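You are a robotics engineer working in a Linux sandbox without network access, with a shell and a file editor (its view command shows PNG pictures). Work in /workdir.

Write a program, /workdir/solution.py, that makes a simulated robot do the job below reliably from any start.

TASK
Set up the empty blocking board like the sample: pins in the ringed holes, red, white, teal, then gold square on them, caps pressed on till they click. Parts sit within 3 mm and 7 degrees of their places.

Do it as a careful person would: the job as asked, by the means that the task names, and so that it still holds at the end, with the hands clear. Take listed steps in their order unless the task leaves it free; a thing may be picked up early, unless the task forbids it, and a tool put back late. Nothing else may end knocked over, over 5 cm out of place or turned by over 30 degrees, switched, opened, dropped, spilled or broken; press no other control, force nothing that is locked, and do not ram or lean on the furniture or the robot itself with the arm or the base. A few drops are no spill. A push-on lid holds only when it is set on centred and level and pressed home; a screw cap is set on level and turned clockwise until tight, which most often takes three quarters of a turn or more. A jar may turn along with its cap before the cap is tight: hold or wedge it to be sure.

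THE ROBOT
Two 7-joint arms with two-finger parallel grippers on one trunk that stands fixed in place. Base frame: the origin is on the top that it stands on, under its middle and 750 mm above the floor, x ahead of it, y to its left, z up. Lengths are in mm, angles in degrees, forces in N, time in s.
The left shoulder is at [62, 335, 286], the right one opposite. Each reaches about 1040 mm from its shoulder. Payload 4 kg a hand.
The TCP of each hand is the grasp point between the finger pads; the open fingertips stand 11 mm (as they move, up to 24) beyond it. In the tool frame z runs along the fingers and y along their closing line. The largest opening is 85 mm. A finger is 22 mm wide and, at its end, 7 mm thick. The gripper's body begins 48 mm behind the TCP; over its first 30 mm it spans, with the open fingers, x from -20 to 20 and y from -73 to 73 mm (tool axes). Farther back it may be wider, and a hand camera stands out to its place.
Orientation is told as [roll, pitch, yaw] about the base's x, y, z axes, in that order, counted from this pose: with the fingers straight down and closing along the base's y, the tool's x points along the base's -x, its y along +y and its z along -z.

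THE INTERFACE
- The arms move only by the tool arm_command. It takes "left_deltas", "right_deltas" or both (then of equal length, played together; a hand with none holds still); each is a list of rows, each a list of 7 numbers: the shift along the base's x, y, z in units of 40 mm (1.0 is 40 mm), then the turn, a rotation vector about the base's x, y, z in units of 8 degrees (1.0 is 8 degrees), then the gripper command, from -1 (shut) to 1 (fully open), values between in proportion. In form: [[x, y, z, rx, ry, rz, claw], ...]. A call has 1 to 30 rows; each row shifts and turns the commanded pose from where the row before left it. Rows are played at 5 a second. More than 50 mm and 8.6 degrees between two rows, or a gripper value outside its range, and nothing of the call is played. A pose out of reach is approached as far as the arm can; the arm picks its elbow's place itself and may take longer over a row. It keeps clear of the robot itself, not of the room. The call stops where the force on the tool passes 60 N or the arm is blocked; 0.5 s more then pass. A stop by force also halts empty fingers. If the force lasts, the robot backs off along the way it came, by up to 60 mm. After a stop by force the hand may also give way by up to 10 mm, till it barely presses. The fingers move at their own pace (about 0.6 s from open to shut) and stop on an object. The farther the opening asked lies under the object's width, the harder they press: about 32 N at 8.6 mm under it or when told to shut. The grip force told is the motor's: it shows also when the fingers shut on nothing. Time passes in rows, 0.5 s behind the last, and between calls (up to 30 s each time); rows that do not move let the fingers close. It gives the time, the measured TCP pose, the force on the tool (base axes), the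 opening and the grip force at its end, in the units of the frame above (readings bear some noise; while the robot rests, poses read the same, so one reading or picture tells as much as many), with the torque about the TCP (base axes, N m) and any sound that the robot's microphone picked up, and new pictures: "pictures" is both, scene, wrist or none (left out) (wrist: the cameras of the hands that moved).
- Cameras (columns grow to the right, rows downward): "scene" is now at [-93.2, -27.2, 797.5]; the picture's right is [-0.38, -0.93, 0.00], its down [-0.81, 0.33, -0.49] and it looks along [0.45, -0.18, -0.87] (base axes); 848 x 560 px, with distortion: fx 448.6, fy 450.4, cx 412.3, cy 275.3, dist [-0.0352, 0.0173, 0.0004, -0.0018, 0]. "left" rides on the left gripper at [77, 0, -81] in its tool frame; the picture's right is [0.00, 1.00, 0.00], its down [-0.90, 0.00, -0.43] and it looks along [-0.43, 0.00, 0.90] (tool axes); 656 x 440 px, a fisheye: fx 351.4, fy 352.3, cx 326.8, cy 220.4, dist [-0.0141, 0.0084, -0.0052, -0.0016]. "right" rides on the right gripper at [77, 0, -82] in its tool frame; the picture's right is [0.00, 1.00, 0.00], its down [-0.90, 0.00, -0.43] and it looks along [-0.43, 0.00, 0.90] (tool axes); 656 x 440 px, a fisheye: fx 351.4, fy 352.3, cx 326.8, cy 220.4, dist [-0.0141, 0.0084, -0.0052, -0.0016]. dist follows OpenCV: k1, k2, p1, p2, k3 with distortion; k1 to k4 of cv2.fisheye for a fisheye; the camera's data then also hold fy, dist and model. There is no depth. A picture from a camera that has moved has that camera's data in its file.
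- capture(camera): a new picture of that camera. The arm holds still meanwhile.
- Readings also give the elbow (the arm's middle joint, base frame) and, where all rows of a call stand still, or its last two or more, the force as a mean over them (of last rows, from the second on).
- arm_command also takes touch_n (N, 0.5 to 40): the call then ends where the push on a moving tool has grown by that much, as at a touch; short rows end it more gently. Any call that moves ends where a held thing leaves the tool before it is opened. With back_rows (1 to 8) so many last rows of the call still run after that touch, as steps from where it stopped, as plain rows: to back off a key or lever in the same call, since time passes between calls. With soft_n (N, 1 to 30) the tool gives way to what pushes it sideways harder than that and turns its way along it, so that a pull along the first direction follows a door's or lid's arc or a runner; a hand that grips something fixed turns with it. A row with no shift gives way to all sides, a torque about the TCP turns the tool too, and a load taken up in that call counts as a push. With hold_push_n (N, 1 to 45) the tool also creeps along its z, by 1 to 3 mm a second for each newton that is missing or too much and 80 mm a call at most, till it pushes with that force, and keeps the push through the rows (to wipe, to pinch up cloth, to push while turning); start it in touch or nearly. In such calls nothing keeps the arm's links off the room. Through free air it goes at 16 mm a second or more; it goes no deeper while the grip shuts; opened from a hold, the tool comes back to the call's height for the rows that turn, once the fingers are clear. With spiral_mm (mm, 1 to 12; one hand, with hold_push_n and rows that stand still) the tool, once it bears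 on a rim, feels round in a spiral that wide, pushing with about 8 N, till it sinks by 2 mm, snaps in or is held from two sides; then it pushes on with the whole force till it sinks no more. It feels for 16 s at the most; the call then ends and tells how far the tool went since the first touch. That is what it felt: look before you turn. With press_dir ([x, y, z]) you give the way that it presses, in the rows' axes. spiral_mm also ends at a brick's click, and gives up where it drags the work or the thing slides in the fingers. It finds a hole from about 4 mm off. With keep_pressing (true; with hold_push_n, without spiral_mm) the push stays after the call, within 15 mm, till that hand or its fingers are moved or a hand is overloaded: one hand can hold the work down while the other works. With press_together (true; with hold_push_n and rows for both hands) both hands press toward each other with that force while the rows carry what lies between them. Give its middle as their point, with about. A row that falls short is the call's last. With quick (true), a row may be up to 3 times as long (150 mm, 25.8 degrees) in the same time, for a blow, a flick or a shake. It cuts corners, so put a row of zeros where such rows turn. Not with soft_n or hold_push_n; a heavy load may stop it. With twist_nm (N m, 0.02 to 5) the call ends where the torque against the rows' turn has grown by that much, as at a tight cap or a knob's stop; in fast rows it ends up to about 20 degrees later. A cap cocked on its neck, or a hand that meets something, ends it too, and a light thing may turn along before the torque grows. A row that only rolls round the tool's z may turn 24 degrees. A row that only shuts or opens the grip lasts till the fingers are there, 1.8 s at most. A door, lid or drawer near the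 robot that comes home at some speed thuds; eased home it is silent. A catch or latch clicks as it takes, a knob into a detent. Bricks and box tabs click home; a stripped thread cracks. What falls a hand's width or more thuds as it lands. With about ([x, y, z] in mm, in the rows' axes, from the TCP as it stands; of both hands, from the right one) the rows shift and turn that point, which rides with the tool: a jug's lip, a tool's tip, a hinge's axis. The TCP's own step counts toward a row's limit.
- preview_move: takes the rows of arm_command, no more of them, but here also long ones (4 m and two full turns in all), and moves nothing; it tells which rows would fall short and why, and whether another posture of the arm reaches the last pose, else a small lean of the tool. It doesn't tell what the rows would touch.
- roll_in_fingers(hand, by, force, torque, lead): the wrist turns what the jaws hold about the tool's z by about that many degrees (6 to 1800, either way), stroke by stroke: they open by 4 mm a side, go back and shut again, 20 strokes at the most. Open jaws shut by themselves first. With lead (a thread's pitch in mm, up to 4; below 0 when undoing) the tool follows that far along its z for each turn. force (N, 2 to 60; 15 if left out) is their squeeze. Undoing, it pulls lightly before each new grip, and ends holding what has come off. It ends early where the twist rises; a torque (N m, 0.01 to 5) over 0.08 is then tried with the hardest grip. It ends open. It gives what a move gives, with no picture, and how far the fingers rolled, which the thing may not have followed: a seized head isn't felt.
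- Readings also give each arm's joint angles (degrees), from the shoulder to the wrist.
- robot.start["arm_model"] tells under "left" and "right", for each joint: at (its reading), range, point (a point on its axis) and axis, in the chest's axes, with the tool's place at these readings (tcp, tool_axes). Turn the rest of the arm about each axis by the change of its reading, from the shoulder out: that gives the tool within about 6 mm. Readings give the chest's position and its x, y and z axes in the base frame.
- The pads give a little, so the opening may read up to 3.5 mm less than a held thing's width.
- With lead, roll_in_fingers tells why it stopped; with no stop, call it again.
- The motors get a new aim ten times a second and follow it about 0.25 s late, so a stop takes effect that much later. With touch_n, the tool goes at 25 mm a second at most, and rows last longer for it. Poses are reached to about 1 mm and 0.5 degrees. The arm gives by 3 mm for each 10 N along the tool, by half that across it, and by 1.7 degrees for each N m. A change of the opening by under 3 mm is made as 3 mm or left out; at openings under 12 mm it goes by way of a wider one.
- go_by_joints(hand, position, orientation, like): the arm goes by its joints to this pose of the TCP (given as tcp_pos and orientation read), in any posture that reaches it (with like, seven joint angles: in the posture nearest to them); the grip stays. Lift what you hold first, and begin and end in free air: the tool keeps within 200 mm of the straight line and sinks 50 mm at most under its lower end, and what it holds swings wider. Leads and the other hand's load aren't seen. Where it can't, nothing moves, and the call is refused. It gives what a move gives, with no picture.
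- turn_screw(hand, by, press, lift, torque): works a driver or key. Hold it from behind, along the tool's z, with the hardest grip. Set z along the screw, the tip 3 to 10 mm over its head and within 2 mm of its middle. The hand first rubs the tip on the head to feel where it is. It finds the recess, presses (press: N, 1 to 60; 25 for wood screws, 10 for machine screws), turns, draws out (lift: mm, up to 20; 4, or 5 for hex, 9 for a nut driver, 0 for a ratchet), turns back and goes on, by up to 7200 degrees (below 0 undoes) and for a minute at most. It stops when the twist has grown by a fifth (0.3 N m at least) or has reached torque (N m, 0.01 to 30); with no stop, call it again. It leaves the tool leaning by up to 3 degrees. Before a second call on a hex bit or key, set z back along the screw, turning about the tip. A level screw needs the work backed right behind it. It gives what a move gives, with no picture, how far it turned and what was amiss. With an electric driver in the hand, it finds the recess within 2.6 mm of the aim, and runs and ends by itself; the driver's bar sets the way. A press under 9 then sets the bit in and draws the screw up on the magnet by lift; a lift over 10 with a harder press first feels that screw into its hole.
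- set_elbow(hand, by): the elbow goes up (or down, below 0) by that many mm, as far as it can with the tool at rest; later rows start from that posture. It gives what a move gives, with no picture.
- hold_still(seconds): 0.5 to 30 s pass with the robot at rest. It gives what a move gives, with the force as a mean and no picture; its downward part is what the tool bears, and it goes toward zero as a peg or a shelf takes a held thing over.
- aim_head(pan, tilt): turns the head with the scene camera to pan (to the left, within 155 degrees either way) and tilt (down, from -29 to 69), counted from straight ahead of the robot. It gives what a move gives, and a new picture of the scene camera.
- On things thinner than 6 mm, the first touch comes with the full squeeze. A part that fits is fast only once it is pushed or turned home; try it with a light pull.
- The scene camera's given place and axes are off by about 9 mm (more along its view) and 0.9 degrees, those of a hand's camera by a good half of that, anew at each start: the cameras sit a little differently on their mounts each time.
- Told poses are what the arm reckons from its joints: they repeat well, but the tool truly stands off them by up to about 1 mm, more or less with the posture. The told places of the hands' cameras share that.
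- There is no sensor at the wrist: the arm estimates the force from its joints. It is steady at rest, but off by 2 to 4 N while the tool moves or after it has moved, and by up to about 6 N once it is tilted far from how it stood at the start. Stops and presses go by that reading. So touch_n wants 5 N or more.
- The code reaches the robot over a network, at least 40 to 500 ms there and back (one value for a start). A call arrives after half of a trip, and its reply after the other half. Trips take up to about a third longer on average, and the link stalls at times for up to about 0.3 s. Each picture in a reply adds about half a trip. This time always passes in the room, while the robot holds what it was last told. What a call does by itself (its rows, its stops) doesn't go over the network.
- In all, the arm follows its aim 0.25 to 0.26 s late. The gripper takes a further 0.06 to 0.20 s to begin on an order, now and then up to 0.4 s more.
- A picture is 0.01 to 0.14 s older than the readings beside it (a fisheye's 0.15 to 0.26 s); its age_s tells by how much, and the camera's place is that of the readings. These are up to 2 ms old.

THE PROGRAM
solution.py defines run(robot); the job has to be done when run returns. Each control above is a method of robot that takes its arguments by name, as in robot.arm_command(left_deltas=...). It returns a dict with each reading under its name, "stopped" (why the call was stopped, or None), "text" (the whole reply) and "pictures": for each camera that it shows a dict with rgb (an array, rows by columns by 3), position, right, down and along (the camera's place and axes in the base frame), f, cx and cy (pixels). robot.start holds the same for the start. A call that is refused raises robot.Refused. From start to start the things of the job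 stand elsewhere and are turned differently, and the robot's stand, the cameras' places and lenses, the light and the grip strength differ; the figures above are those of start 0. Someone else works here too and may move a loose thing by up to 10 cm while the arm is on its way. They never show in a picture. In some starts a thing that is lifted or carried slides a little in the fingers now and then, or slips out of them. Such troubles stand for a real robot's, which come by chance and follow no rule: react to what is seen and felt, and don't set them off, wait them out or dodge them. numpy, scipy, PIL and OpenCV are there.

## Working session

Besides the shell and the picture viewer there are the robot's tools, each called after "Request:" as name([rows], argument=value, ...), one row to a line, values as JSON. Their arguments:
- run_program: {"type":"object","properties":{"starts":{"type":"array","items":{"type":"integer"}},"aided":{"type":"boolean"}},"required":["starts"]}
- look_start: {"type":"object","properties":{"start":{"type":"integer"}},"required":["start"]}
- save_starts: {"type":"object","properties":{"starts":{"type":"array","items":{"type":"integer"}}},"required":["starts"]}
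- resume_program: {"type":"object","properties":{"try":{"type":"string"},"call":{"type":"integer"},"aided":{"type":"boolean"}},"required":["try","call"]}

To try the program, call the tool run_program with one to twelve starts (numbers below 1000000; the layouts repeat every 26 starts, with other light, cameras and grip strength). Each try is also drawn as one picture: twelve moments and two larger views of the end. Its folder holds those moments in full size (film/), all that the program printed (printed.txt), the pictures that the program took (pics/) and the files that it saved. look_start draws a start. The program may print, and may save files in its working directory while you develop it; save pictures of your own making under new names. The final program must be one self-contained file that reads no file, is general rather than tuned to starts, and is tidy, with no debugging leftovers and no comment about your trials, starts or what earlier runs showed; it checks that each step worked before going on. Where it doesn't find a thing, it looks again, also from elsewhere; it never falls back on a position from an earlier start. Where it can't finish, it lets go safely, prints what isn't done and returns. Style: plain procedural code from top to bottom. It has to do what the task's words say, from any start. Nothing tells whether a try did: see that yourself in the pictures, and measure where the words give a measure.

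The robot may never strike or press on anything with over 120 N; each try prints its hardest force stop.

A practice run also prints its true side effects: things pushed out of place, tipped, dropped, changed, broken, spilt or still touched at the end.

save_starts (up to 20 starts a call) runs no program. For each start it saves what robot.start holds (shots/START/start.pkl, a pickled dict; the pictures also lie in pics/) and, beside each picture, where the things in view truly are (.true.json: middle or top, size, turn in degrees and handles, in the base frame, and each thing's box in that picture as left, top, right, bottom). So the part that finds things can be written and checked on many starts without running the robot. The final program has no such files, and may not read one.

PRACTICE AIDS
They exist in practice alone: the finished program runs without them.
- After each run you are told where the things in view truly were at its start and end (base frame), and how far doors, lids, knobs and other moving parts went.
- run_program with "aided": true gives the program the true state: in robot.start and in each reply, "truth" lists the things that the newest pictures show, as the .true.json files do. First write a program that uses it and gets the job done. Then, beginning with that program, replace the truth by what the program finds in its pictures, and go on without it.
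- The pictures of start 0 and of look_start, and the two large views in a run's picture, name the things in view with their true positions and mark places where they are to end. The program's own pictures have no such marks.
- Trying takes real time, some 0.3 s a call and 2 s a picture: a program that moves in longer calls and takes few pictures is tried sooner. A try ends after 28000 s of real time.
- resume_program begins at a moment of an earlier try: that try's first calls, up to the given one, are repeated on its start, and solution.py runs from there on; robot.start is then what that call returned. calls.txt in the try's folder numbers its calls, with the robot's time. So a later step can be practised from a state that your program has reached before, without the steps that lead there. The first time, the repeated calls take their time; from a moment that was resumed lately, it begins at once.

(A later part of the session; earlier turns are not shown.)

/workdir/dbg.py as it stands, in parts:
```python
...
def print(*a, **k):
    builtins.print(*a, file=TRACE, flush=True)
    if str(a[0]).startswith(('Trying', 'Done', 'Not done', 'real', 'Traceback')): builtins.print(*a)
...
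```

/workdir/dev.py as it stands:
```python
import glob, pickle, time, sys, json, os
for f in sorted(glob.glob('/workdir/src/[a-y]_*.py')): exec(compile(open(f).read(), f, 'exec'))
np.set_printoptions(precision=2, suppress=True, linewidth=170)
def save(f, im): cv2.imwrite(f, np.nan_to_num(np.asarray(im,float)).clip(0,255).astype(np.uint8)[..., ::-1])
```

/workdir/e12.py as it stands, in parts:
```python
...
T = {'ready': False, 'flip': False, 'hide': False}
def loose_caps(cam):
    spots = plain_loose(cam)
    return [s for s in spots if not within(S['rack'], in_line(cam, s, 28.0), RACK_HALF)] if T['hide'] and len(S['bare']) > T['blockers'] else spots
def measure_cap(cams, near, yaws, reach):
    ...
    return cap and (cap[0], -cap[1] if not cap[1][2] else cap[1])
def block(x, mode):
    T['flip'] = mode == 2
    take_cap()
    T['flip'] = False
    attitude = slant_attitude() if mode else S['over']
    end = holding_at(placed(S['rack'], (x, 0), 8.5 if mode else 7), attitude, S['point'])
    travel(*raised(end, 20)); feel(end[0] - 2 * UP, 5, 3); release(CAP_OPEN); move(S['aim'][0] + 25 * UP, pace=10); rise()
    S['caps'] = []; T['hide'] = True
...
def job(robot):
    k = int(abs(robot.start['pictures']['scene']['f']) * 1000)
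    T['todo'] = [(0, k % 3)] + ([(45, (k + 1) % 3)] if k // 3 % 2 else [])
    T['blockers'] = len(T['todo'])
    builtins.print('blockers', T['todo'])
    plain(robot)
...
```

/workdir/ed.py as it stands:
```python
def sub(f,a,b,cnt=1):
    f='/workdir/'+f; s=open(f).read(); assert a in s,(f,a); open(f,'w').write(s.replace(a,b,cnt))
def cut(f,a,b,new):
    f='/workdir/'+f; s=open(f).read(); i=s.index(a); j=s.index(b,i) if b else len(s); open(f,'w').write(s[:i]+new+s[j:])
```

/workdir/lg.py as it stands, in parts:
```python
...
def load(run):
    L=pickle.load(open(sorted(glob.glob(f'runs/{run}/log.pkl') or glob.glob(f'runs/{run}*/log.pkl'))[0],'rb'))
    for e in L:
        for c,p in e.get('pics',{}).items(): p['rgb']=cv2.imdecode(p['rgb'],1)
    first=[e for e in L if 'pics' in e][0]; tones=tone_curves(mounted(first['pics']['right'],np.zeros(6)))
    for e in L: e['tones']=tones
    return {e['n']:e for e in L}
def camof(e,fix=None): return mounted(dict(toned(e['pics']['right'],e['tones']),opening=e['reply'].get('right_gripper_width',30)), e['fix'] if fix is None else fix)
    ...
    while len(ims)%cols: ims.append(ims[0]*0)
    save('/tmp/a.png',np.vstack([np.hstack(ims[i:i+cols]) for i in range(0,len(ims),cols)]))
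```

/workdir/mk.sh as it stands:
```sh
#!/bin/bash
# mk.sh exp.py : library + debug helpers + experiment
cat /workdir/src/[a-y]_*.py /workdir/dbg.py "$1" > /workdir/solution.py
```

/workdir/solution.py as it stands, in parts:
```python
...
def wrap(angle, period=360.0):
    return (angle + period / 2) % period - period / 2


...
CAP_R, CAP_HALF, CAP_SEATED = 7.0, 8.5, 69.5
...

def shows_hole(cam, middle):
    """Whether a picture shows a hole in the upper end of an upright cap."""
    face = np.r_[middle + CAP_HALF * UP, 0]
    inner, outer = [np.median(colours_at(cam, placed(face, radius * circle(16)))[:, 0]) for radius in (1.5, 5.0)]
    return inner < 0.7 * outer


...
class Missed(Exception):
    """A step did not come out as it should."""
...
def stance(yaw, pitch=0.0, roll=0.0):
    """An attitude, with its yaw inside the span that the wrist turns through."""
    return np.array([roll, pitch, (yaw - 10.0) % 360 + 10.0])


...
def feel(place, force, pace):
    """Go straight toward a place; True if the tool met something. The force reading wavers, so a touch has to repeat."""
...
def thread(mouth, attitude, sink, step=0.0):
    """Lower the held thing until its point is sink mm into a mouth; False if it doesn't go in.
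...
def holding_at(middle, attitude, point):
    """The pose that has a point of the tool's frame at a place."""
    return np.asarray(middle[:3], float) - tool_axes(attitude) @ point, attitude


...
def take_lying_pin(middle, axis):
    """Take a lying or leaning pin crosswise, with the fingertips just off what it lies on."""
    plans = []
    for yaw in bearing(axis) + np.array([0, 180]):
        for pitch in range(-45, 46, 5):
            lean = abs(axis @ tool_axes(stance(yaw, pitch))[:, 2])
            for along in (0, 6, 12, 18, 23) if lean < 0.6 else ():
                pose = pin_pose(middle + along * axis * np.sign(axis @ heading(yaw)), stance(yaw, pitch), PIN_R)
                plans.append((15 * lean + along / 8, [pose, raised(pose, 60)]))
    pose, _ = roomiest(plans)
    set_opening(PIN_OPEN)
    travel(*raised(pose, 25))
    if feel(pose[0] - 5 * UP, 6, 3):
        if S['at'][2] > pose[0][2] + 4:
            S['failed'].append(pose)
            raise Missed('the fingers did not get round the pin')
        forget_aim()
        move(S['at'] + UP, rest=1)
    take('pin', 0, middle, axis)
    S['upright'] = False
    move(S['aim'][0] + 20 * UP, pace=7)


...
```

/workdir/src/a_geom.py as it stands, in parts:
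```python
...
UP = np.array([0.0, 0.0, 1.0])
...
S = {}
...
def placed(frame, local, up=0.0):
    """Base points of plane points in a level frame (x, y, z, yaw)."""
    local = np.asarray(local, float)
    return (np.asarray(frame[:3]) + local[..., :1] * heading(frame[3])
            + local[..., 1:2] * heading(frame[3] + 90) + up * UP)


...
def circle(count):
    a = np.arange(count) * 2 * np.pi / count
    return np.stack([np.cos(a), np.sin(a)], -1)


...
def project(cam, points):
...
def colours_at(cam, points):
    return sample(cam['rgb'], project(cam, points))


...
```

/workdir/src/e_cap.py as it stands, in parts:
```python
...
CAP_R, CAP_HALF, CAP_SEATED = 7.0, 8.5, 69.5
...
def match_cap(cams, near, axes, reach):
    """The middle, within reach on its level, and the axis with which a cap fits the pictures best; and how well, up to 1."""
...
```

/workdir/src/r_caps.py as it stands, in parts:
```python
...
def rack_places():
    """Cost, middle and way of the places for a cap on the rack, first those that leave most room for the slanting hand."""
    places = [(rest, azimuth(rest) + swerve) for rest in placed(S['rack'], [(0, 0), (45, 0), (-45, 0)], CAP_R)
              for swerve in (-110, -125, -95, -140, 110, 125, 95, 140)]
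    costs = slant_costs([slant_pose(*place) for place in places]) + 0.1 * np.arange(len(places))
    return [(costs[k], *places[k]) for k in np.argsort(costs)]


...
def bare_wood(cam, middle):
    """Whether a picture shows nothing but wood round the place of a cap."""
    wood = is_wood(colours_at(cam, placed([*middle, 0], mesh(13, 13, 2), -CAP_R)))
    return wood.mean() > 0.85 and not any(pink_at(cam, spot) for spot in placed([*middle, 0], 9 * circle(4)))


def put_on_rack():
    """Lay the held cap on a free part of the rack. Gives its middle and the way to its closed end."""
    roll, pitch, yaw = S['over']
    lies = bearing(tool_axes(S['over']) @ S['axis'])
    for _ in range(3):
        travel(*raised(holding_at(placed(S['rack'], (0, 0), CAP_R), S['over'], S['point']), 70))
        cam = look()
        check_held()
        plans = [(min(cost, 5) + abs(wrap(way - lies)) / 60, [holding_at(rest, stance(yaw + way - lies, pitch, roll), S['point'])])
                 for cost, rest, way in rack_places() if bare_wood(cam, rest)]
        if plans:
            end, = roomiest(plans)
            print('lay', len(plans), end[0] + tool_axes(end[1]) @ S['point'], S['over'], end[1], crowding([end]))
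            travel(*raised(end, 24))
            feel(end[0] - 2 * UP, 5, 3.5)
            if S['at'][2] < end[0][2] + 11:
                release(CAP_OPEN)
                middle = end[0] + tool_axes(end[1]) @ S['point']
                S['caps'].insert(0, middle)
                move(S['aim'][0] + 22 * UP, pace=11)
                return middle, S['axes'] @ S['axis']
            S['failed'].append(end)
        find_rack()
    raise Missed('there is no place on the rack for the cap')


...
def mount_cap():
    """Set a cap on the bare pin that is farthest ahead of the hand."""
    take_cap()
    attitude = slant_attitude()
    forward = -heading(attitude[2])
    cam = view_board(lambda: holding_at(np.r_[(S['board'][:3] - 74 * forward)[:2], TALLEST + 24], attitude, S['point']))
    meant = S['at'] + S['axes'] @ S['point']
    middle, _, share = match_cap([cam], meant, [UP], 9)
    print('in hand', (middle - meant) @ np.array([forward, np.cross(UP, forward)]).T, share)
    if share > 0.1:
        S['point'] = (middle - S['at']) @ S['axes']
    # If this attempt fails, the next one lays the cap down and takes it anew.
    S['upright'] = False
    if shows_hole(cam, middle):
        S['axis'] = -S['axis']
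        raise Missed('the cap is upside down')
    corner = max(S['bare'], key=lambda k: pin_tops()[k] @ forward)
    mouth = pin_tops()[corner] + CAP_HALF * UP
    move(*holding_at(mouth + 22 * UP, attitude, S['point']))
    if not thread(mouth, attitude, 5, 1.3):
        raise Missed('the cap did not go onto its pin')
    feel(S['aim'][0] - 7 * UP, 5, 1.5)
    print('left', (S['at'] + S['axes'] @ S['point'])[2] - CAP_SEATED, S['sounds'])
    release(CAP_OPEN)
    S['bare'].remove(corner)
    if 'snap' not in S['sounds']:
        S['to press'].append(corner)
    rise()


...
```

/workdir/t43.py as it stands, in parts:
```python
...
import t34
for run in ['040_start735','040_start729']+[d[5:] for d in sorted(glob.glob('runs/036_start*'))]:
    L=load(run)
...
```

```bash
cd /workdir; cat > t44.py <<'E'
from lg import *
L=load('041_start729')
ns=[k for k in L if 'pics' in L[k] and 'cap_searches' in ' '.join(L[k]['who']) or 'pics' in L[k] and 'lookouts' in L[k]['who']]
for n in ns[-11:]:
    S.update(L[n]['state']); print(n,L[n]['who'],[s.round() for s in loose_caps(camof(L[n]))])
E
python t44.py; for s in 735 729 612 1045 1024 609 716 720; do echo == $s snaps $(grep -E "^  #" runs/041_start$s/trace.txt | grep -c snap); grep -E "^(slant|lay)" runs/041_start$s/trace.txt | cut -c1-150; done | cut -c1-150 | head -120
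```

```text
534 ['cap_searches', 'look_at', 'look'] []
538 ['lookouts', 'look_at', 'look'] [array([563., -33.,   7.])]
542 ['lookouts', 'look_at', 'look'] [array([593.,  11.,   7.]), array([571., -24.,   7.])]
546 ['lookouts', 'look_at', 'look'] [array([567., -34.,   7.])]
550 ['lookouts', 'look_at', 'look'] [array([602.,  21.,   7.]), array([578., -15.,   7.])]
554 ['lookouts', 'look_at', 'look'] [array([562., -21.,   7.])]
558 ['lookouts', 'look_at', 'look'] []
562 ['cap_searches', 'look_at', 'look'] [array([563., -32.,   7.]), array([588.,   4.,   7.])]
566 ['cap_searches', 'look_at', 'look'] [array([605.,  19.,   7.]), array([578., -17.,   7.])]
571 ['cap_searches', 'look_at', 'look'] [array([564., -34.,   7.]), array([591.,   2.,   7.])]
575 ['cap_searches', 'look_at', 'look'] []
== 735 snaps 4
lay 24 [513.55   0.61  27.  ] [  0.     0.   106.62] [  0.     0.   106.62] [0]
slant [513.05   0.36  27.  ] -73.60017453274797 0.4824503271512396 0 (np.float64(0.0), array([513.55,   0.61,  27.  ]), np.float64(-73.37938632187942)
lay 16 [543.34  34.33  27.  ] [  0.     0.   286.62] [  0.    0.  287.5] [0]
slant [539.59  33.58  27.  ] -72.8 0.5007155188819988 0 (np.float64(0.0), array([513.55,   0.61,  27.  ]), np.float64(-73.37938632187942))
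lay 16 [543.34  34.33  27.  ] [  0.     0.   286.62] [  0.    0.  287.5] [0]
slant [543.34  34.58  27.  ] -70.59965093025077 0.5207444320822321 0 (np.float64(0.0), array([513.55,   0.61,  27.  ]), np.float64(-73.37938632187942)
lay 16 [543.34  34.33  27.  ] [  0.     0.   286.62] [  0.    0.  287.5] [0]
slant [543.34  34.58  27.  ] -70.6000006092404 0.5207416988908581 0 (np.float64(0.0), array([513.55,   0.61,  27.  ]), np.float64(-73.37938632187942))
lay 24 [513.55   0.61  27.  ] [  0.     0.   286.62] [  0.     0.   286.62] [0]
slant [515.05   0.61  27.  ] -73.49965093450406 0.48460549496437183 0 (np.float64(0.0), array([513.55,   0.61,  27.  ]), np.float64(-73.37938632187942
== 729 snaps 2
lay 24 [563.55 -32.55  27.  ] [  0.     0.   101.09] [  0.     0.   101.09] [0]
slant [563.8  -30.55  27.  ] -81.1 0.4788706545937951 0 (np.float64(0.0), array([563.55, -32.55,  27.  ]), np.float64(-78.90857578361636))
lay 16 [602.07  -9.29  27.  ] [  0.    20.   281.09] [  0.    20.   281.09] [0]
slant [602.57  -8.29  27.  ] -78.86873275728539 0.5203095925991815 0 (np.float64(0.0), array([563.55, -32.55,  27.  ]), np.float64(-78.90857578361636)
lay 8 [525.03 -55.81  27.  ] [  0.    10.   281.09] [  0.    10.   281.09] [0]
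slant [525.53 -55.81  27.  ] -79.08297903254254 0.4740532141071221 0 (np.float64(0.0), array([563.55, -32.55,  27.  ]), np.float64(-78.90857578361636)
lay 8 [525.03 -55.81  27.  ] [  0.    10.   101.09] [  0.    10.   101.09] [0]
slant [524.53 -54.56  27.  ] -79.16561397928092 0.47237312766423467 0 (np.float64(0.0), array([563.55, -32.55,  27.  ]), np.float64(-78.90857578361636
== 612 snaps 4
lay 24 [524.81  23.62  27.  ] [  0.     0.   107.77] [  0.     0.   107.77] [0]
slant [524.81  25.62  27.  ] -72.3 0.49401998733016644 0 (np.float64(0.0), array([524.81,  23.62,  27.  ]), np.float64(-72.22855174876169))
lay 16 [558.57  53.37  27.  ] [  0.     0.   107.77] [  0.     0.   108.03] [0]
slant [558.32  56.12  27.  ] -70.1 0.5344081927988706 1 (np.float64(0.0), array([524.81,  23.62,  27.  ]), np.float64(-72.22855174876169))
lay 8 [491.04  -6.13  27.  ] [  0.     0.   287.77] [  0.     0.   287.47] [0]
slant [491.54  -5.88  27.  ] -70.20000000000002 0.4901002358492957 0 (np.float64(0.0), array([524.81,  23.62,  27.  ]), np.float64(-72.22855174876169)
lay 8 [491.04  -6.13  27.  ] [  0.     0.   287.77] [  0.     0.   287.47] [0]
slant [490.29  -3.63  27.  ] -72.7001742281301 0.4724029502882822 0 (np.float64(0.0), array([524.81,  23.62,  27.  ]), np.float64(-72.22855174876169))
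lay 24 [524.81  23.62  27.  ] [  0.     0.   287.77] [  0.     0.   287.77] [0]
slant [525.31  25.37  27.  ] -72.09982546618865 0.49595373543705296 0 (np.float64(0.0), array([524.81,  23.62,  27.  ]), np.float64(-72.22855174876169
== 1045 snaps 4
lay 24 [556.15 -77.95  27.  ] [  0.   -10.    82.48] [  0.   -10.    82.48] [0]
slant [555.9 -77.7  27. ] -97.7486581360314 0.4325575867677682 0 (np.float64(0.1), array([556.15, -77.95,  27.  ]), np.float64(-97.51710808334936))
lay 16 [597.75 -60.81  27.  ] [ 0.    0.   82.48] [ 0.   0.  67.1] [0]
slant [598.25 -60.81  27.  ] -112.89999999999999 0.5408699780165995 0 (np.float64(0.1), array([556.15, -77.95,  27.  ]), np.float64(-97.51710808334936
lay 16 [597.75 -60.81  27.  ] [  0.     0.   262.48] [  0.    0.  247.1] [0]
slant [597.   -61.31  27.  ] -112.69947640069276 0.53993921936275 0 (np.float64(0.1), array([556.15, -77.95,  27.  ]), np.float64(-97.51710808334936))
lay 16 [597.75 -60.81  27.  ] [  0.     0.   262.48] [  0.    0.  247.1] [0]
slant [598.5  -61.31  27.  ] -113.00037426325605 0.5413758543250891 0 (np.float64(0.1), array([556.15, -77.95,  27.  ]), np.float64(-97.51710808334936
lay 24 [556.15 -77.95  27.  ] [  0.     0.   262.48] [  0.     0.   262.48] [0]
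slant [556.65 -77.7   27.  ] -97.50034906496431 0.42993281465563354 0 (np.float64(0.1), array([556.15, -77.95,  27.  ]), np.float64(-97.51710808334936
== 1024 snaps 4
lay 24 [518.78 -21.89  27.  ] [  0.   -10.   284.43] [  0.   -10.   284.43] [0]
slant [518.78 -21.89  27.  ] -75.7 0.479499176363436 0 (np.float64(0.0), array([518.78, -21.89,  27.  ]), np.float64(-75.57045204006423))
lay 16 [545.83  14.07  27.  ] [  0.     0.   104.43] [  0.     0.   105.81] [0]
slant [545.83  17.07  27.  ] -72.40017483736588 0.5133939040926823 0 (np.float64(0.0), array([518.78, -21.89,  27.  ]), np.float64(-75.57045204006423)
lay 16 [545.83  14.07  27.  ] [  0.     0.   104.43] [  0.     0.   105.81] [0]
slant [547.83  17.32  27.  ] -72.20000000000002 0.5166256352802355 0 (np.float64(0.0), array([518.78, -21.89,  27.  ]), np.float64(-75.57045204006423)
lay 8 [491.72 -57.85  27.  ] [  0.    10.   104.43] [  0.    10.   102.82] [0]
slant [491.72 -56.6   27.  ] -74.90000000000002 0.4762553073271836 0 (np.float64(0.0), array([518.78, -21.89,  27.  ]), np.float64(-75.57045204006423)
lay 24 [518.78 -21.89  27.  ] [  0.     0.   284.43] [  0.     0.   284.43] [0]
slant [519.78 -21.89  27.  ] -73.19982546698621 0.49704323409186923 0 (np.float64(0.0), array([518.78, -21.89,  27.  ]), np.float64(-75.57045204006423
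== 609 snaps 4
lay 24 [532.09 -58.11  27.  ] [  0.  -10.  280.5] [  0.  -10.  280.5] [0]
slant [532.59 -56.86  27.  ] -79.41753690434716 0.4772771450421248 0 (np.float64(0.0), array([532.09, -58.11,  27.  ]), np.float64(-79.5018051048879))
lay 16 [561.09 -23.7   27.  ] [  0.    0.  280.5] [  0.     0.   281.95] [0]
slant [560.59 -22.2   27.  ] -80.39982546725203 0.4784950032019192 0 (np.float64(0.0), array([532.09, -58.11,  27.  ]), np.float64(-79.5018051048879))
lay 8 [561.09 -23.7   27.  ] [  0.   10.  280.5] [  0.    10.   281.95] [0]
slant [560.84 -22.7   27.  ] -77.8 0.4976759873359953 0 (np.float64(0.0), array([532.09, -58.11,  27.  ]), np.float64(-79.5018051048879))
lay 16 [561.09 -23.7   27.  ] [  0.    0.  100.5] [  0.     0.   101.95] [0]
slant [560.59 -23.95  27.  ] -78.30069814162513 0.49424288920729914 0 (np.float64(0.0), array([532.09, -58.11,  27.  ]), np.float64(-79.5018051048879)
lay 24 [532.09 -58.11  27.  ] [  0.  -45.  100.5] [  0.  -45.  125.5] [3]
slant [533.59 -58.86  27.  ] 127.52929009532633 0.5650247377511424 0 (np.float64(0.0), array([532.09, -58.11,  27.  ]), np.float64(-79.5018051048879))
== 716 snaps 4
lay 24 [525.67  23.06  27.  ] [  0.     0.   107.68] [  0.     0.   107.68] [0]
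slant [525.42  22.56  27.  ] -72.7001745324822 0.49242075481046815 0 (np.float64(0.0), array([525.67,  23.06,  27.  ]), np.float64(-72.32396812029143)
lay 16 [559.27  52.99  27.  ] [  0.     0.   107.68] [  0.     0.   107.96] [0]
slant [558.77  53.24  27.  ] -71.80000000000001 0.5213241834485981 0 (np.float64(0.0), array([525.67,  23.06,  27.  ]), np.float64(-72.32396812029143)
lay 16 [559.27  52.99  27.  ] [  0.     0.   287.68] [  0.     0.   287.96] [0]
slant [558.27  53.24  27.  ] -72.19999939076517 0.5175709173564083 0 (np.float64(0.0), array([525.67,  23.06,  27.  ]), np.float64(-72.32396812029143)
lay 16 [559.27  52.99  27.  ] [  0.     0.   287.68] [  0.     0.   287.96] [0]
slant [559.52  52.49  27.  ] -71.69999999999997 0.523015834918129 0 (np.float64(0.0), array([525.67,  23.06,  27.  ]), np.float64(-72.32396812029143))
lay 24 [525.67  23.06  27.  ] [  0.   -45.   107.68] [  0.   -45.   147.68] [2]
slant [529.17  24.31  27.  ] 145.57083418143856 0.5117280831073703 0 (np.float64(0.0), array([525.67,  23.06,  27.  ]), np.float64(-72.32396812029143)
== 720 snaps 4
lay 24 [552.67 -65.9   27.  ] [  0.   -20.    98.74] [  0.   -20.    98.74] [0]
slant [554.67 -65.65  27.  ] -81.46604539902494 0.4828634132116892 0 (np.float64(0.0), array([552.67, -65.9 ,  27.  ]), np.float64(-81.25810015629884)
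lay 8 [562.5  -21.99  27.  ] [  0.     0.   278.74] [  0.     0.   297.02] [0]
slant [564.75 -22.49  27.  ] -64.99982577186991 0.600270185838835 0 (np.float64(0.0), array([552.67, -65.9 ,  27.  ]), np.float64(-81.25810015629884))
lay 8 [562.5  -21.99  27.  ] [  0.     0.   278.74] [  0.     0.   297.02] [0]
slant [561.75 -22.24  27.  ] -65.0 0.5969663237744931 0 (np.float64(0.0), array([552.67, -65.9 ,  27.  ]), np.float64(-81.25810015629884))
lay 8 [562.5  -21.99  27.  ] [  0.    10.   278.74] [  0.    10.   297.02] [0]
slant [563.   -21.99  27.  ] -63.000000000000014 0.5793427916216211 0 (np.float64(0.0), array([552.67, -65.9 ,  27.  ]), np.float64(-81.25810015629884
lay 24 [552.67 -65.9   27.  ] [  0.   -45.    98.74] [  0.   -45.   293.74] [1]
slant [551.92 -64.9   27.  ] -68.30000000000001 0.5738832628223293 0 (np.float64(0.0), array([552.67, -65.9 ,  27.  ]), np.float64(-81.25810015629884)
```

```bash
cd /workdir && n=$(grep -n "no longer on its pin" runs/041_start612/trace.txt | cut -d: -f1); sed -n "$((n-42)),$((n+14))p" runs/041_start612/trace.txt | cut -c1-170
```

```text
  #620 cap_pin/mount_cap/thread t 906.5 [377.6, -102.8, 109.3] [-0.4, 44.9, 130.8] F [-3.2, -0.6, -0.3] w 14.0 20.4 J [88, 44, 32, 111, 27, 49, -130]   
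  #621 thread/feel/push t 909.2 [378.2, -103.1, 95.1] [-0.4, 45.0, 130.8] F [-3.8, -1.2, 1.4] w 14.0 20.5 J [88, 46, 32, 111, 27, 47, -131] stopped in row 9 (right hand):
  #622 thread/feel/push t 910.5 [378.3, -103.1, 95.1] [-0.4, 45.0, 130.8] F [-3.7, -1.0, 0.5] w 14.0 20.0 J [88, 46, 32, 111, 27, 47, -131] stopped in row 2 (right hand):
thread [-1.3  0. ] True -1.9544975373944027 
  #623 cap_pin/mount_cap/thread t 911.5 [377.9, -103.2, 109.7] [-0.4, 44.9, 130.8] F [-3.4, -1.2, -0.4] w 14.0 20.2 J [88, 44, 33, 111, 27, 49, -130]   
  #624 cap_pin/mount_cap/thread t 913.2 [379.0, -103.9, 109.3] [-0.4, 44.9, 130.8] F [-3.5, -1.3, -0.4] w 14.0 20.5 J [88, 44, 33, 111, 27, 49, -130]   
  #625 thread/feel/push t 915.8 [379.3, -104.3, 95.0] [-0.4, 45.0, 130.8] F [-2.6, 0.5, 1.0] w 14.0 20.7 J [88, 46, 32, 111, 27, 47, -131] stopped in row 9 (right hand): 
  #626 thread/feel/push t 917.1 [379.4, -104.1, 94.9] [-0.4, 45.0, 130.8] F [-3.0, 0.0, 0.9] w 14.0 20.4 J [88, 46, 32, 111, 27, 47, -131] stopped in row 2 (right hand): 
thread [-0.65 -1.13] True -2.1544975373943913 
  #627 cap_pin/mount_cap/thread t 918.1 [378.9, -104.2, 109.8] [0.3, 44.9, 131.3] F [-2.8, 0.7, -2.6] w 14.0 20.3 J [88, 44, 33, 111, 27, 49, -130]   
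  #628 cap_pin/mount_cap/thread t 919.5 [380.1, -104.2, 109.7] [0.2, 45.0, 131.3] F [-2.7, -0.1, -2.9] w 14.0 20.4 J [88, 44, 33, 111, 27, 49, -130]   
  #629 thread/feel/push t 922.2 [380.5, -104.7, 94.9] [0.2, 45.0, 131.3] F [-2.1, -0.4, 0.1] w 14.0 20.3 J [87, 46, 32, 111, 26, 47, -130] stopped in row 9 (right hand): 
  #630 thread/feel/push t 923.6 [380.1, -104.0, 94.9] [0.2, 45.0, 131.3] F [-2.8, -0.7, 0.5] w 14.0 20.3 J [87, 46, 32, 111, 26, 47, -130] stopped in row 2 (right hand): 
thread [ 0.65 -1.13] True -2.1544975373943913 
  #631 cap_pin/mount_cap/thread t 924.6 [380.1, -104.3, 109.9] [0.2, 44.9, 131.3] F [-2.5, -1.0, -1.2] w 14.0 20.9 J [88, 44, 33, 111, 26, 49, -129]   
  #632 cap_pin/mount_cap/thread t 926.0 [381.8, -102.8, 109.7] [0.2, 45.0, 131.3] F [-2.2, -1.2, -1.8] w 14.0 20.4 J [87, 45, 33, 110, 26, 49, -129]   
  #633 thread/feel/push t 928.7 [382.3, -103.7, 95.1] [0.2, 45.0, 131.3] F [-3.1, -0.9, 1.1] w 14.0 20.2 J [87, 47, 32, 111, 26, 48, -130] stopped in row 9 (right hand): 
  #634 thread/feel/push t 930.0 [382.4, -103.5, 95.1] [0.2, 45.0, 131.3] F [-3.5, 0.0, 1.3] w 14.0 20.6 J [87, 47, 33, 111, 26, 48, -130] stopped in row 2 (right hand): t
thread [2.6 0. ] True -1.9544975373944027 
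  #635 cap_pin/mount_cap/thread t 931.0 [381.9, -103.0, 109.8] [0.2, 44.9, 131.3] F [-2.5, -0.7, -0.4] w 14.0 20.2 J [87, 45, 33, 110, 26, 49, -129]   
  #636 cap_pin/mount_cap/thread t 932.5 [381.7, -101.8, 109.5] [0.2, 45.0, 131.3] F [-2.3, -0.5, -0.2] w 14.0 20.2 J [88, 45, 33, 110, 26, 49, -129]   
  #637 thread/feel/push t 935.1 [382.3, -102.2, 95.0] [0.3, 45.0, 131.3] F [-1.9, 0.0, 1.9] w 14.0 20.8 J [87, 47, 33, 110, 26, 48, -130] stopped in row 9 (right hand): t
  #638 thread/feel/push t 936.5 [381.6, -101.4, 95.1] [0.2, 45.0, 131.3] F [-1.6, -0.9, 2.5] w 14.0 20.4 J [87, 47, 33, 110, 26, 48, -130] stopped in row 2 (right hand): 
thread [2.25 1.3 ] True -1.9544975373944027 
  #639 cap_pin/mount_cap/thread t 937.5 [381.7, -101.1, 109.7] [0.2, 44.8, 131.4] F [-2.9, -1.3, -1.8] w 14.0 20.9 J [88, 45, 33, 110, 26, 49, -129]   
  #640 cap_pin/mount_cap/thread t 938.9 [380.8, -100.5, 109.2] [0.2, 44.9, 131.4] F [-2.8, -1.2, -1.7] w 14.0 20.7 J [88, 45, 33, 110, 26, 49, -129]   
  #641 thread/feel/push t 941.6 [381.0, -101.0, 95.2] [0.2, 44.9, 131.4] F [-2.3, -1.2, 1.7] w 14.0 20.2 J [88, 47, 33, 110, 26, 48, -130] stopped in row 9 (right hand): 
  #642 thread/feel/push t 942.9 [381.2, -100.8, 95.2] [0.2, 44.9, 131.4] F [-3.8, -1.2, 1.2] w 14.0 20.1 J [88, 47, 33, 110, 26, 48, -130] stopped in row 2 (right hand): 
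thread [1.3  2.25] True -1.8544975373943942 
  #643 cap_pin/mount_cap/thread t 943.9 [381.0, -100.9, 109.9] [0.1, 44.8, 131.4] F [-1.9, -0.3, -1.5] w 14.0 20.8 J [88, 45, 33, 110, 26, 49, -129]   
  #644 cap_pin/mount_cap/thread t 945.4 [379.6, -100.5, 109.6] [0.2, 44.9, 131.4] F [-2.5, -0.8, -1.3] w 14.0 20.5 J [88, 45, 33, 110, 26, 49, -129]   
  #645 thread/feel/push t 948.0 [379.9, -100.8, 95.1] [0.2, 44.9, 131.4] F [-3.0, -0.8, 1.8] w 14.0 19.9 J [88, 47, 33, 110, 26, 48, -130] stopped in row 9 (right hand): 
  #646 thread/feel/push t 949.0 [380.2, -100.3, 94.6] [0.1, 45.1, 131.3] F [-3.1, -0.8, 7.1] w 13.7 20.1 J [88, 47, 33, 110, 26, 48, -130]   
thread [0.  2.6] False -2.4544975373944027 
  #647 mount_cap/feel/push t 950.3 [380.1, -100.1, 95.0] [0.2, 44.9, 131.4] F [-2.1, 0.4, 2.2] w 13.7 20.0 J [88, 47, 33, 110, 26, 48, -130] stopped in row 3 (right hand)
  #648 mount_cap/feel/push t 951.6 [379.7, -100.9, 95.2] [0.2, 44.9, 131.4] F [-2.1, 1.1, 1.1] w 13.7 20.7 J [88, 47, 33, 110, 26, 48, -130] stopped in row 3 (right hand)
left 7.0920025145390895 
  #649 mount_cap/release/grip t 952.7 [379.5, -100.6, 94.9] [0.2, 44.9, 131.4] F [-2.3, 0.8, -1.4] w 22.9 0.1 J [88, 47, 33, 110, 26, 48, -130]   
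  #650 cap_pin/mount_cap/rise t 953.5 [379.7, -100.1, 114.6] [0.1, 44.8, 131.3] F [-2.6, 0.4, -1.2] w 22.9 0.0 J [88, 44, 33, 110, 26, 50, -128]   
  #652 cap_pin/press_cap/travel t 955.8 [388.2, -112.0, 111.4] [-0.2, 0.1, 131.0] F [0.7, 0.8, -0.1] w 0.0 32.8 J [39, 27, 8, 113, -5, 40, -77]   
  #653 cap_pin/press_cap/push t 959.5 [388.2, -112.3, 94.1] [-0.2, 0.1, 131.0] F [0.4, 1.0, 2.5] w 0.0 31.6 J [39, 29, 7, 114, -6, 37, -77]   
press 10 -8.116780755299402 
Trying again: the cap is no longer on its pin.
  #654 job/get_clear/rise t 960.5 [388.1, -112.0, 114.4] [-0.2, 0.1, 131.0] F [1.0, 0.6, -2.0] w 0.0 33.1 J [39, 26, 8, 113, -5, 41, -77]   
  #656 look_at/travel/rise t 962.6 [388.1, -111.3, 169.5] [-0.2, 0.1, 131.0] F [0.3, -0.7, -0.4] w 22.9 0.0 J [40, 21, 8, 109, -4, 50, -79]   
  #657 look_at/travel/swing t 967.5 [347.0, -162.8, 279.9] [-0.2, 20.0, -148.9] F [0.3, 0.8, -0.8] w 22.9 0.0 J [31, -8, 2, 123, -1, 45, 2]   
  #658 lookouts/look_at/travel t 968.9 [347.5, -163.5, 279.9] [0.3, 20.2, -148.8] F [-0.1, 0.3, -0.8] w 22.9 0.1 J [31, -8, 1, 123, 0, 45, 1]   
  #659 capture lookouts/look_at/look
  #662 cap_views/look_at/travel t 973.4 [296.2, -44.6, 115.2] [-0.3, 27.9, -169.1] F [-0.5, 0.9, -0.7] w 22.9 0.0 J [78, 21, 11, 136, 71, 20, -124]   
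  #663 capture cap_views/look_at/look
  #666 cap_views/look_at/travel t 976.9 [348.9, -34.8, 115.1] [0.1, 0.0, -168.9] F [-0.3, 0.8, 0.8] w 22.9 0.0 J [25, 32, -29, 108, 21, 45, -55]   
  #667 capture cap_views/look_at/look
cap [335.03 -35.58   7.  ] [335.28 -34.58   7.  ] 150.0 0.0 0.65411323
  #670 take_lying/grasp_cap/travel t 982.2 [336.5, -34.8, 46.0] [0.0, 0.0, 150.2] F [1.6, 1.7, 0.3] w 22.9 0.1 J [37, 37, -13, 114, 15, 31, -91]   
  #671 capture take_lying/grasp_cap/look
  #672 close_in/feel/push t 983.9 [336.6, -34.5, 25.4] [0.1, -0.1, 150.2] F [-0.3, -0.4, 0.4] w 22.9 0.0 J [38, 40, -13, 114, 18, 28, -93]   
  #673 grasp_cap/take/grip t 985.1 [336.6, -34.5, 25.6] [0.0, -0.1, 150.2] F [-0.4, -0.4, 0.6] w 12.4 13.1 J [38, 40, -13, 114, 18, 28, -93]   
```

```bash
cd /workdir && cat runs/0{2,3,4}*/trace.txt 2>/dev/null | grep -E "^left " | awk '{print $2}' | sort -g | awk '{a[NR]=$1} END{print NR, a[1],a[2],a[3],a[int(NR/2)]; for(i=NR-9;i<=NR;i++) printf "%.2f ",a[i]; print ""}'
cat > t45.py <<'E'
from lg import *
ims=[]; rows=[]
for d in sorted(glob.glob('runs/041_start*'))+sorted(glob.glob('runs/036_start*')):
    run=d[5:]; L=load(run)
    ns=[k for k in L if 'pics' in L[k] and 'mount_cap' in L[k]['who']]
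    out=[]
    for n in ns:
        e=L[n]; cam=camof(e); meant=e['at']+e['axes']@e['state']['point']
        middle,_,share=match_cap([cam],meant,[UP],9)
        face=np.r_[middle+CAP_HALF*UP,0]
        inner,outer=[np.median(colours_at(cam,placed(face,r*circle(16))),axis=0) for r in (1.5,5.0)]
        out.append('%d: %.2f %.2f (%.2f)'%(n,inner[0]/outer[0],inner[1]/outer[1],share))
        if run[:3]=='041' and (n in ns[-2:]) or inner[1]/outer[1]<0.8:
            x,y=project(cam,middle).astype(int); im=cv2.resize(cam['rgb'][y-35:y+35,x-35:x+35].astype(np.uint8),None,fx=2,fy=2,interpolation=cv2.INTER_CUBIC)
            for r in (1.5,5):
                for p in project(cam,placed(face,r*circle(8))): cv2.circle(im,tuple(((p-[x-35,y-35])*2).astype(int).tolist()),1,(0,255,0),-1)
            cv2.putText(im,f'{run[9:]}:{n}',(2,12),0,.45,(255,255,0),1); ims.append(im)
    print(run,' | '.join(out))
while len(ims)%8: ims.append(ims[0]*0)
save('/tmp/a.png',np.vstack([np.hstack(ims[i:i+8]) for i in range(0,len(ims),8)]))
E
python t45.py | grep -v "^cap"
```

```text
167 -2.2852566975277 -2.0692050821909334 -1.8549705979456377 -0.22042074177755921
1.17 1.19 1.21 1.52 1.57 1.79 1.82 1.94 2.06 7.09 
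041_start1024 333: 1.00 0.99 (-0.04) | 342: 1.51 1.44 (0.67) | 393: 1.00 1.00 (-0.09) | 402: 1.40 1.39 (0.60) | 436: 1.00 1.00 (-0.64) | 445: 1.55 1.63 (0.67) | 492: 1.00 1.00 (-0.24) | 501: 1.27 1.31 (0.72)
041_start1045 336: 1.17 1.15 (-0.85) | 346: 1.61 1.59 (0.55) | 387: 1.17 1.22 (-0.97) | 397: 1.42 1.42 (0.55) | 438: 1.14 1.13 (-0.91) | 448: 1.29 1.30 (0.52) | 498: 1.11 1.11 (-0.89) | 508: 1.37 1.33 (0.53)
041_start609 345: 1.01 1.01 (-0.14) | 355: 0.92 0.90 (0.75) | 396: 1.01 1.01 (-0.14) | 406: 0.86 0.79 (0.71) | 484: 1.00 1.01 (-0.05) | 493: 1.01 0.90 (0.69) | 569: 0.22 0.15 (0.53) | 582: 0.22 0.13 (0.53) | 595: 1.01 1.01 (-0.18) | 606: 0.94 0.88 (0.70)
041_start612 395: 1.00 1.00 (-0.11) | 404: 1.50 1.45 (0.53) | 439: 1.00 1.00 (0.18) | 448: 1.70 1.79 (0.61) | 528: 0.72 0.53 (0.04) | 602: 0.85 0.66 (0.43) | 689: 1.00 1.00 (-0.42) | 699: 1.77 1.89 (0.48)
041_start716 365: 1.00 1.00 (-0.39) | 374: 2.01 2.03 (0.46) | 416: 1.00 1.00 (-0.47) | 426: 2.35 2.56 (0.42) | 462: 1.00 1.01 (-0.49) | 472: 1.51 1.48 (0.48) | 574: 0.28 0.13 (0.42) | 587: 1.01 1.02 (-0.56) | 598: 1.65 1.80 (0.56)
041_start720 331: 1.00 1.01 (-0.93) | 340: 1.26 1.28 (0.67) | 381: 1.00 1.00 (-0.96) | 390: 1.28 1.29 (0.67) | 442: 1.00 1.00 (-0.97) | 451: 1.24 1.30 (0.64) | 481: 0.31 0.20 (0.69) | 498: 0.99 0.98 (-1.00) | 507: 1.14 1.16 (0.71)
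041_start729 340: 0.97 0.96 (-0.83) | 380: 1.02 1.01 (-0.95) | 389: 1.26 1.26 (0.68) | 429: 1.19 1.22 (-0.91) | 439: 1.08 1.08 (0.72)
041_start735 354: 1.04 1.04 (-0.81) | 364: 1.30 1.38 (0.56) | 414: 1.00 1.04 (-0.75) | 424: 1.17 1.14 (0.72) | 465: 1.00 1.05 (-0.77) | 475: 1.15 1.15 (0.66) | 520: 1.00 1.00 (-0.88) | 529: 1.21 1.20 (0.72)
036_start1003 286: 1.01 1.01 (-0.83) | 295: 1.45 1.50 (0.46) | 332: 1.00 1.00 (-0.81) | 341: 1.65 1.74 (0.46) | 399: 1.02 1.00 (-0.82) | 408: 1.37 1.38 (0.46) | 447: 1.00 0.99 (-0.91) | 456: 1.81 1.94 (0.37)
036_start1024 286: 1.01 1.00 (-0.18) | 295: 1.60 1.55 (0.66) | 336: 1.00 1.00 (0.25) | 345: 1.42 1.44 (0.68) | 414: 1.00 0.99 (-0.09) | 423: 1.61 1.63 (0.65) | 465: 1.00 1.00 (-0.28) | 474: 1.36 1.40 (0.66)
036_start1025 288: 1.02 1.01 (-0.94) | 297: 1.15 1.12 (0.60) | 336: 1.03 1.02 (-0.76) | 345: 1.11 1.09 (0.55) | 384: 1.01 1.01 (-0.92) | 393: 1.13 1.12 (0.60) | 443: 1.01 1.00 (-0.83) | 453: 1.23 1.23 (0.61)
036_start1045 287: 1.11 1.10 (-0.87) | 296: 1.44 1.44 (0.48) | 356: 1.09 1.09 (-0.88) | 366: 1.56 1.55 (0.51) | 414: 1.12 1.11 (-0.93) | 423: 1.49 1.49 (0.53) | 470: 1.11 1.11 (-0.89) | 490: 1.09 1.10 (-0.87) | 500: 1.45 1.41 (0.48)
036_start1046 290: 1.00 1.00 (-0.14) | 300: 1.19 1.13 (0.61) | 339: 1.00 1.00 (-0.19) | 348: 1.29 1.25 (0.62) | 388: 1.00 1.01 (-0.28) | 408: 1.01 1.01 (-0.55) | 417: 1.27 1.26 (0.69) | 454: 1.01 1.02 (-0.55) | 464: 1.39 1.38 (0.67)
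036_start1053 292: 1.00 1.00 (-0.50) | 301: 1.51 1.57 (0.60) | 339: 1.00 1.02 (-0.67) | 348: 1.39 1.44 (0.67) | 387: 1.01 1.03 (-0.55) | 396: 2.26 2.46 (0.53) | 438: 1.01 1.02 (-0.71) | 447: 1.43 1.50 (0.61)
036_start1065 287: 1.01 1.12 (-0.97) | 299: 1.63 1.71 (0.36) | 338: 1.00 1.11 (-0.87) | 347: 1.49 1.57 (0.49) | 387: 0.87 0.88 (-0.98) | 397: 1.51 1.64 (0.51) | 446: 1.00 1.06 (-0.84) | 457: 1.82 2.00 (0.38)
036_start1066 284: 0.98 1.05 (-0.97) | 304: 0.62 0.54 (-0.82) | 313: 1.20 1.27 (0.74) | 352: 0.83 0.77 (-0.82) | 361: 1.40 1.43 (0.69) | 400: 0.79 0.76 (-0.91) | 410: 1.08 1.06 (0.77) | 459: 1.01 1.08 (-0.53) | 468: 1.21 1.24 (0.80)
036_start1072 300: 1.00 1.09 (-0.89) | 310: 1.29 1.42 (0.73) | 348: 1.00 0.98 (-0.47) | 368: 1.01 1.08 (-0.91) | 377: 1.40 1.48 (0.69) | 417: 1.01 1.00 (-0.47) | 436: 1.03 1.10 (-0.92) | 445: 1.36 1.50 (0.68) | 483: 1.04 1.12 (-0.79) | 493: 1.48 1.51 (0.72)
036_start1073 303: 1.01 1.01 (-0.65) | 344: 1.25 0.94 (-0.49) | 353: 1.38 1.44 (0.59) | 391: 1.02 1.01 (-0.70) | 401: 1.29 1.32 (0.57) | 440: 1.01 1.01 (-0.96) | 449: 1.32 1.36 (0.55) | 488: 1.01 1.00 (-0.97) | 497: 1.41 1.49 (0.58)
036_start609 296: 1.00 1.01 (-0.25) | 305: 0.96 0.92 (0.73) | 339: 1.00 1.00 (-0.24) | 349: 0.98 0.92 (0.73) | 413: 1.00 1.00 (-0.05) | 422: 1.04 0.98 (0.74) | 470: 1.00 1.00 (-0.29) | 479: 0.98 0.93 (0.74)
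036_start612 307: 1.00 1.00 (-0.39) | 326: 1.00 1.00 (-0.27) | 335: 1.54 1.38 (0.37) | 369: 1.00 1.00 (-0.32) | 379: 1.73 1.86 (0.44) | 418: 1.00 1.00 (-0.25) | 428: 1.55 1.88 (0.57) | 467: 1.00 1.00 (-0.24) | 477: 1.51 1.40 (0.48)
```

View /tmp/a.png

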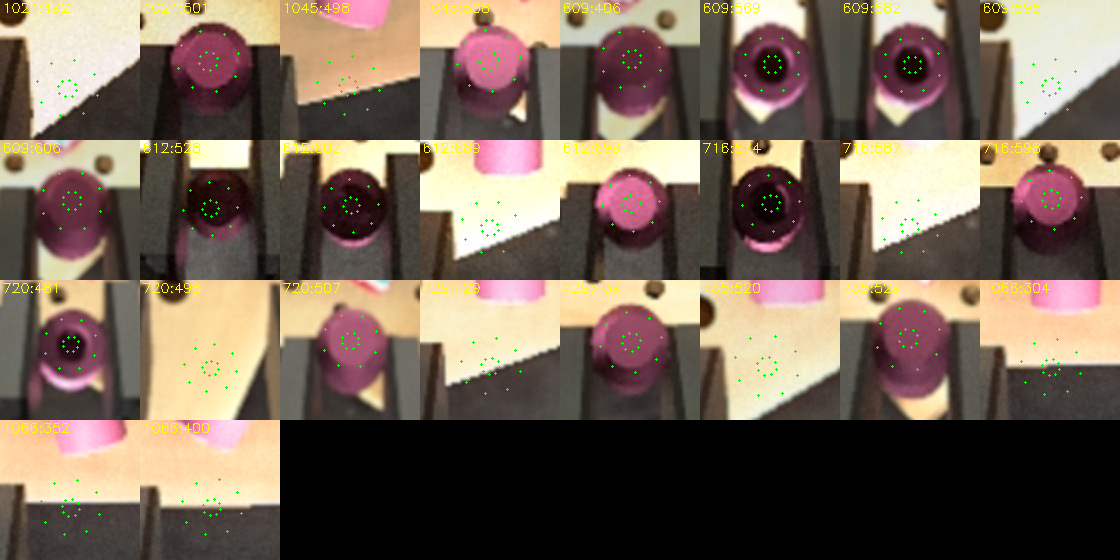

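```bash
cd /workdir && cat > p1.py <<'E'
from ed import *
sub('src/r_caps.py',"""    if not thread(mouth, attitude, 5, 1.3):
        raise Missed('the cap did not go onto its pin')
    feel(S['aim'][0] - 7 * UP, 5, 1.5)
    print('left', (S['at'] + S['axes'] @ S['point'])[2] - CAP_SEATED, S['sounds'])
""","""    if thread(mouth, attitude, 5, 1.3):
        feel(S['aim'][0] - 7 * UP, 5, 1.5)
    print('left', (S['at'] + S['axes'] @ S['point'])[2] - CAP_SEATED, S['sounds'])
    if (S['at'] + S['axes'] @ S['point'])[2] > CAP_SEATED + 4.5 and 'snap' not in S['sounds']:
        # In shadow the hole of an upturned cap may not show, so the cap is tried the other way up.
        S['axis'] = -S['axis']
        raise Missed('the cap did not go onto its pin')
""")
sub('src/r_caps.py',"""        plans = [(min(cost, 5) + abs(wrap(way - lies)) / 60, [holding_at(rest, stance(yaw + way - lies, pitch, roll), S['point'])])
                 for cost, rest, way in rack_places() if bare_wood(cam, rest)]
""","""        plans = []
        for cost, rest, way in rack_places():
            if bare_wood(cam, rest):
                end = holding_at(rest, stance(yaw + way - lies, pitch, roll), S['point'])
                plans.append((min(cost, 5) + abs(wrap(way - lies)) / 60, [end]))
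""")
E
python p1.py && python - <<'E'
s=open('/workdir/e12.py').read()
# keep the test filter from hiding caps that slip onto the rack, and force upturned blockers with a blind hole test in half of the starts
s=s.replace("T['hide'] and len(S['bare']) > T['blockers']","T['hide'] and len(S['bare']) > 2")
s=s.replace("T['todo'] = [(0, k % 3)] + ([(45, (k + 1) % 3)] if k // 3 % 2 else [])","T['todo'] = [(0, 2)]")
s=s.replace("def block(","def shows_hole(cam, middle):\n    return False\ndef block(")
open('/workdir/e13.py','w').write(s)
E
python final.py && cp solution.py old/final_v10.py && rm -rf old/src_v10 && cp -r src old/src_v10 && ./mk.sh e13.py
```

```text
1960 lines; longest 131
["print(f'Trying again: {miss}.')", "print('Done: the board is set up like the sample.')", 'print(f"Not done: {\', \'.join(step[0] for step in steps)} ({miss}).")']
unused set()
```

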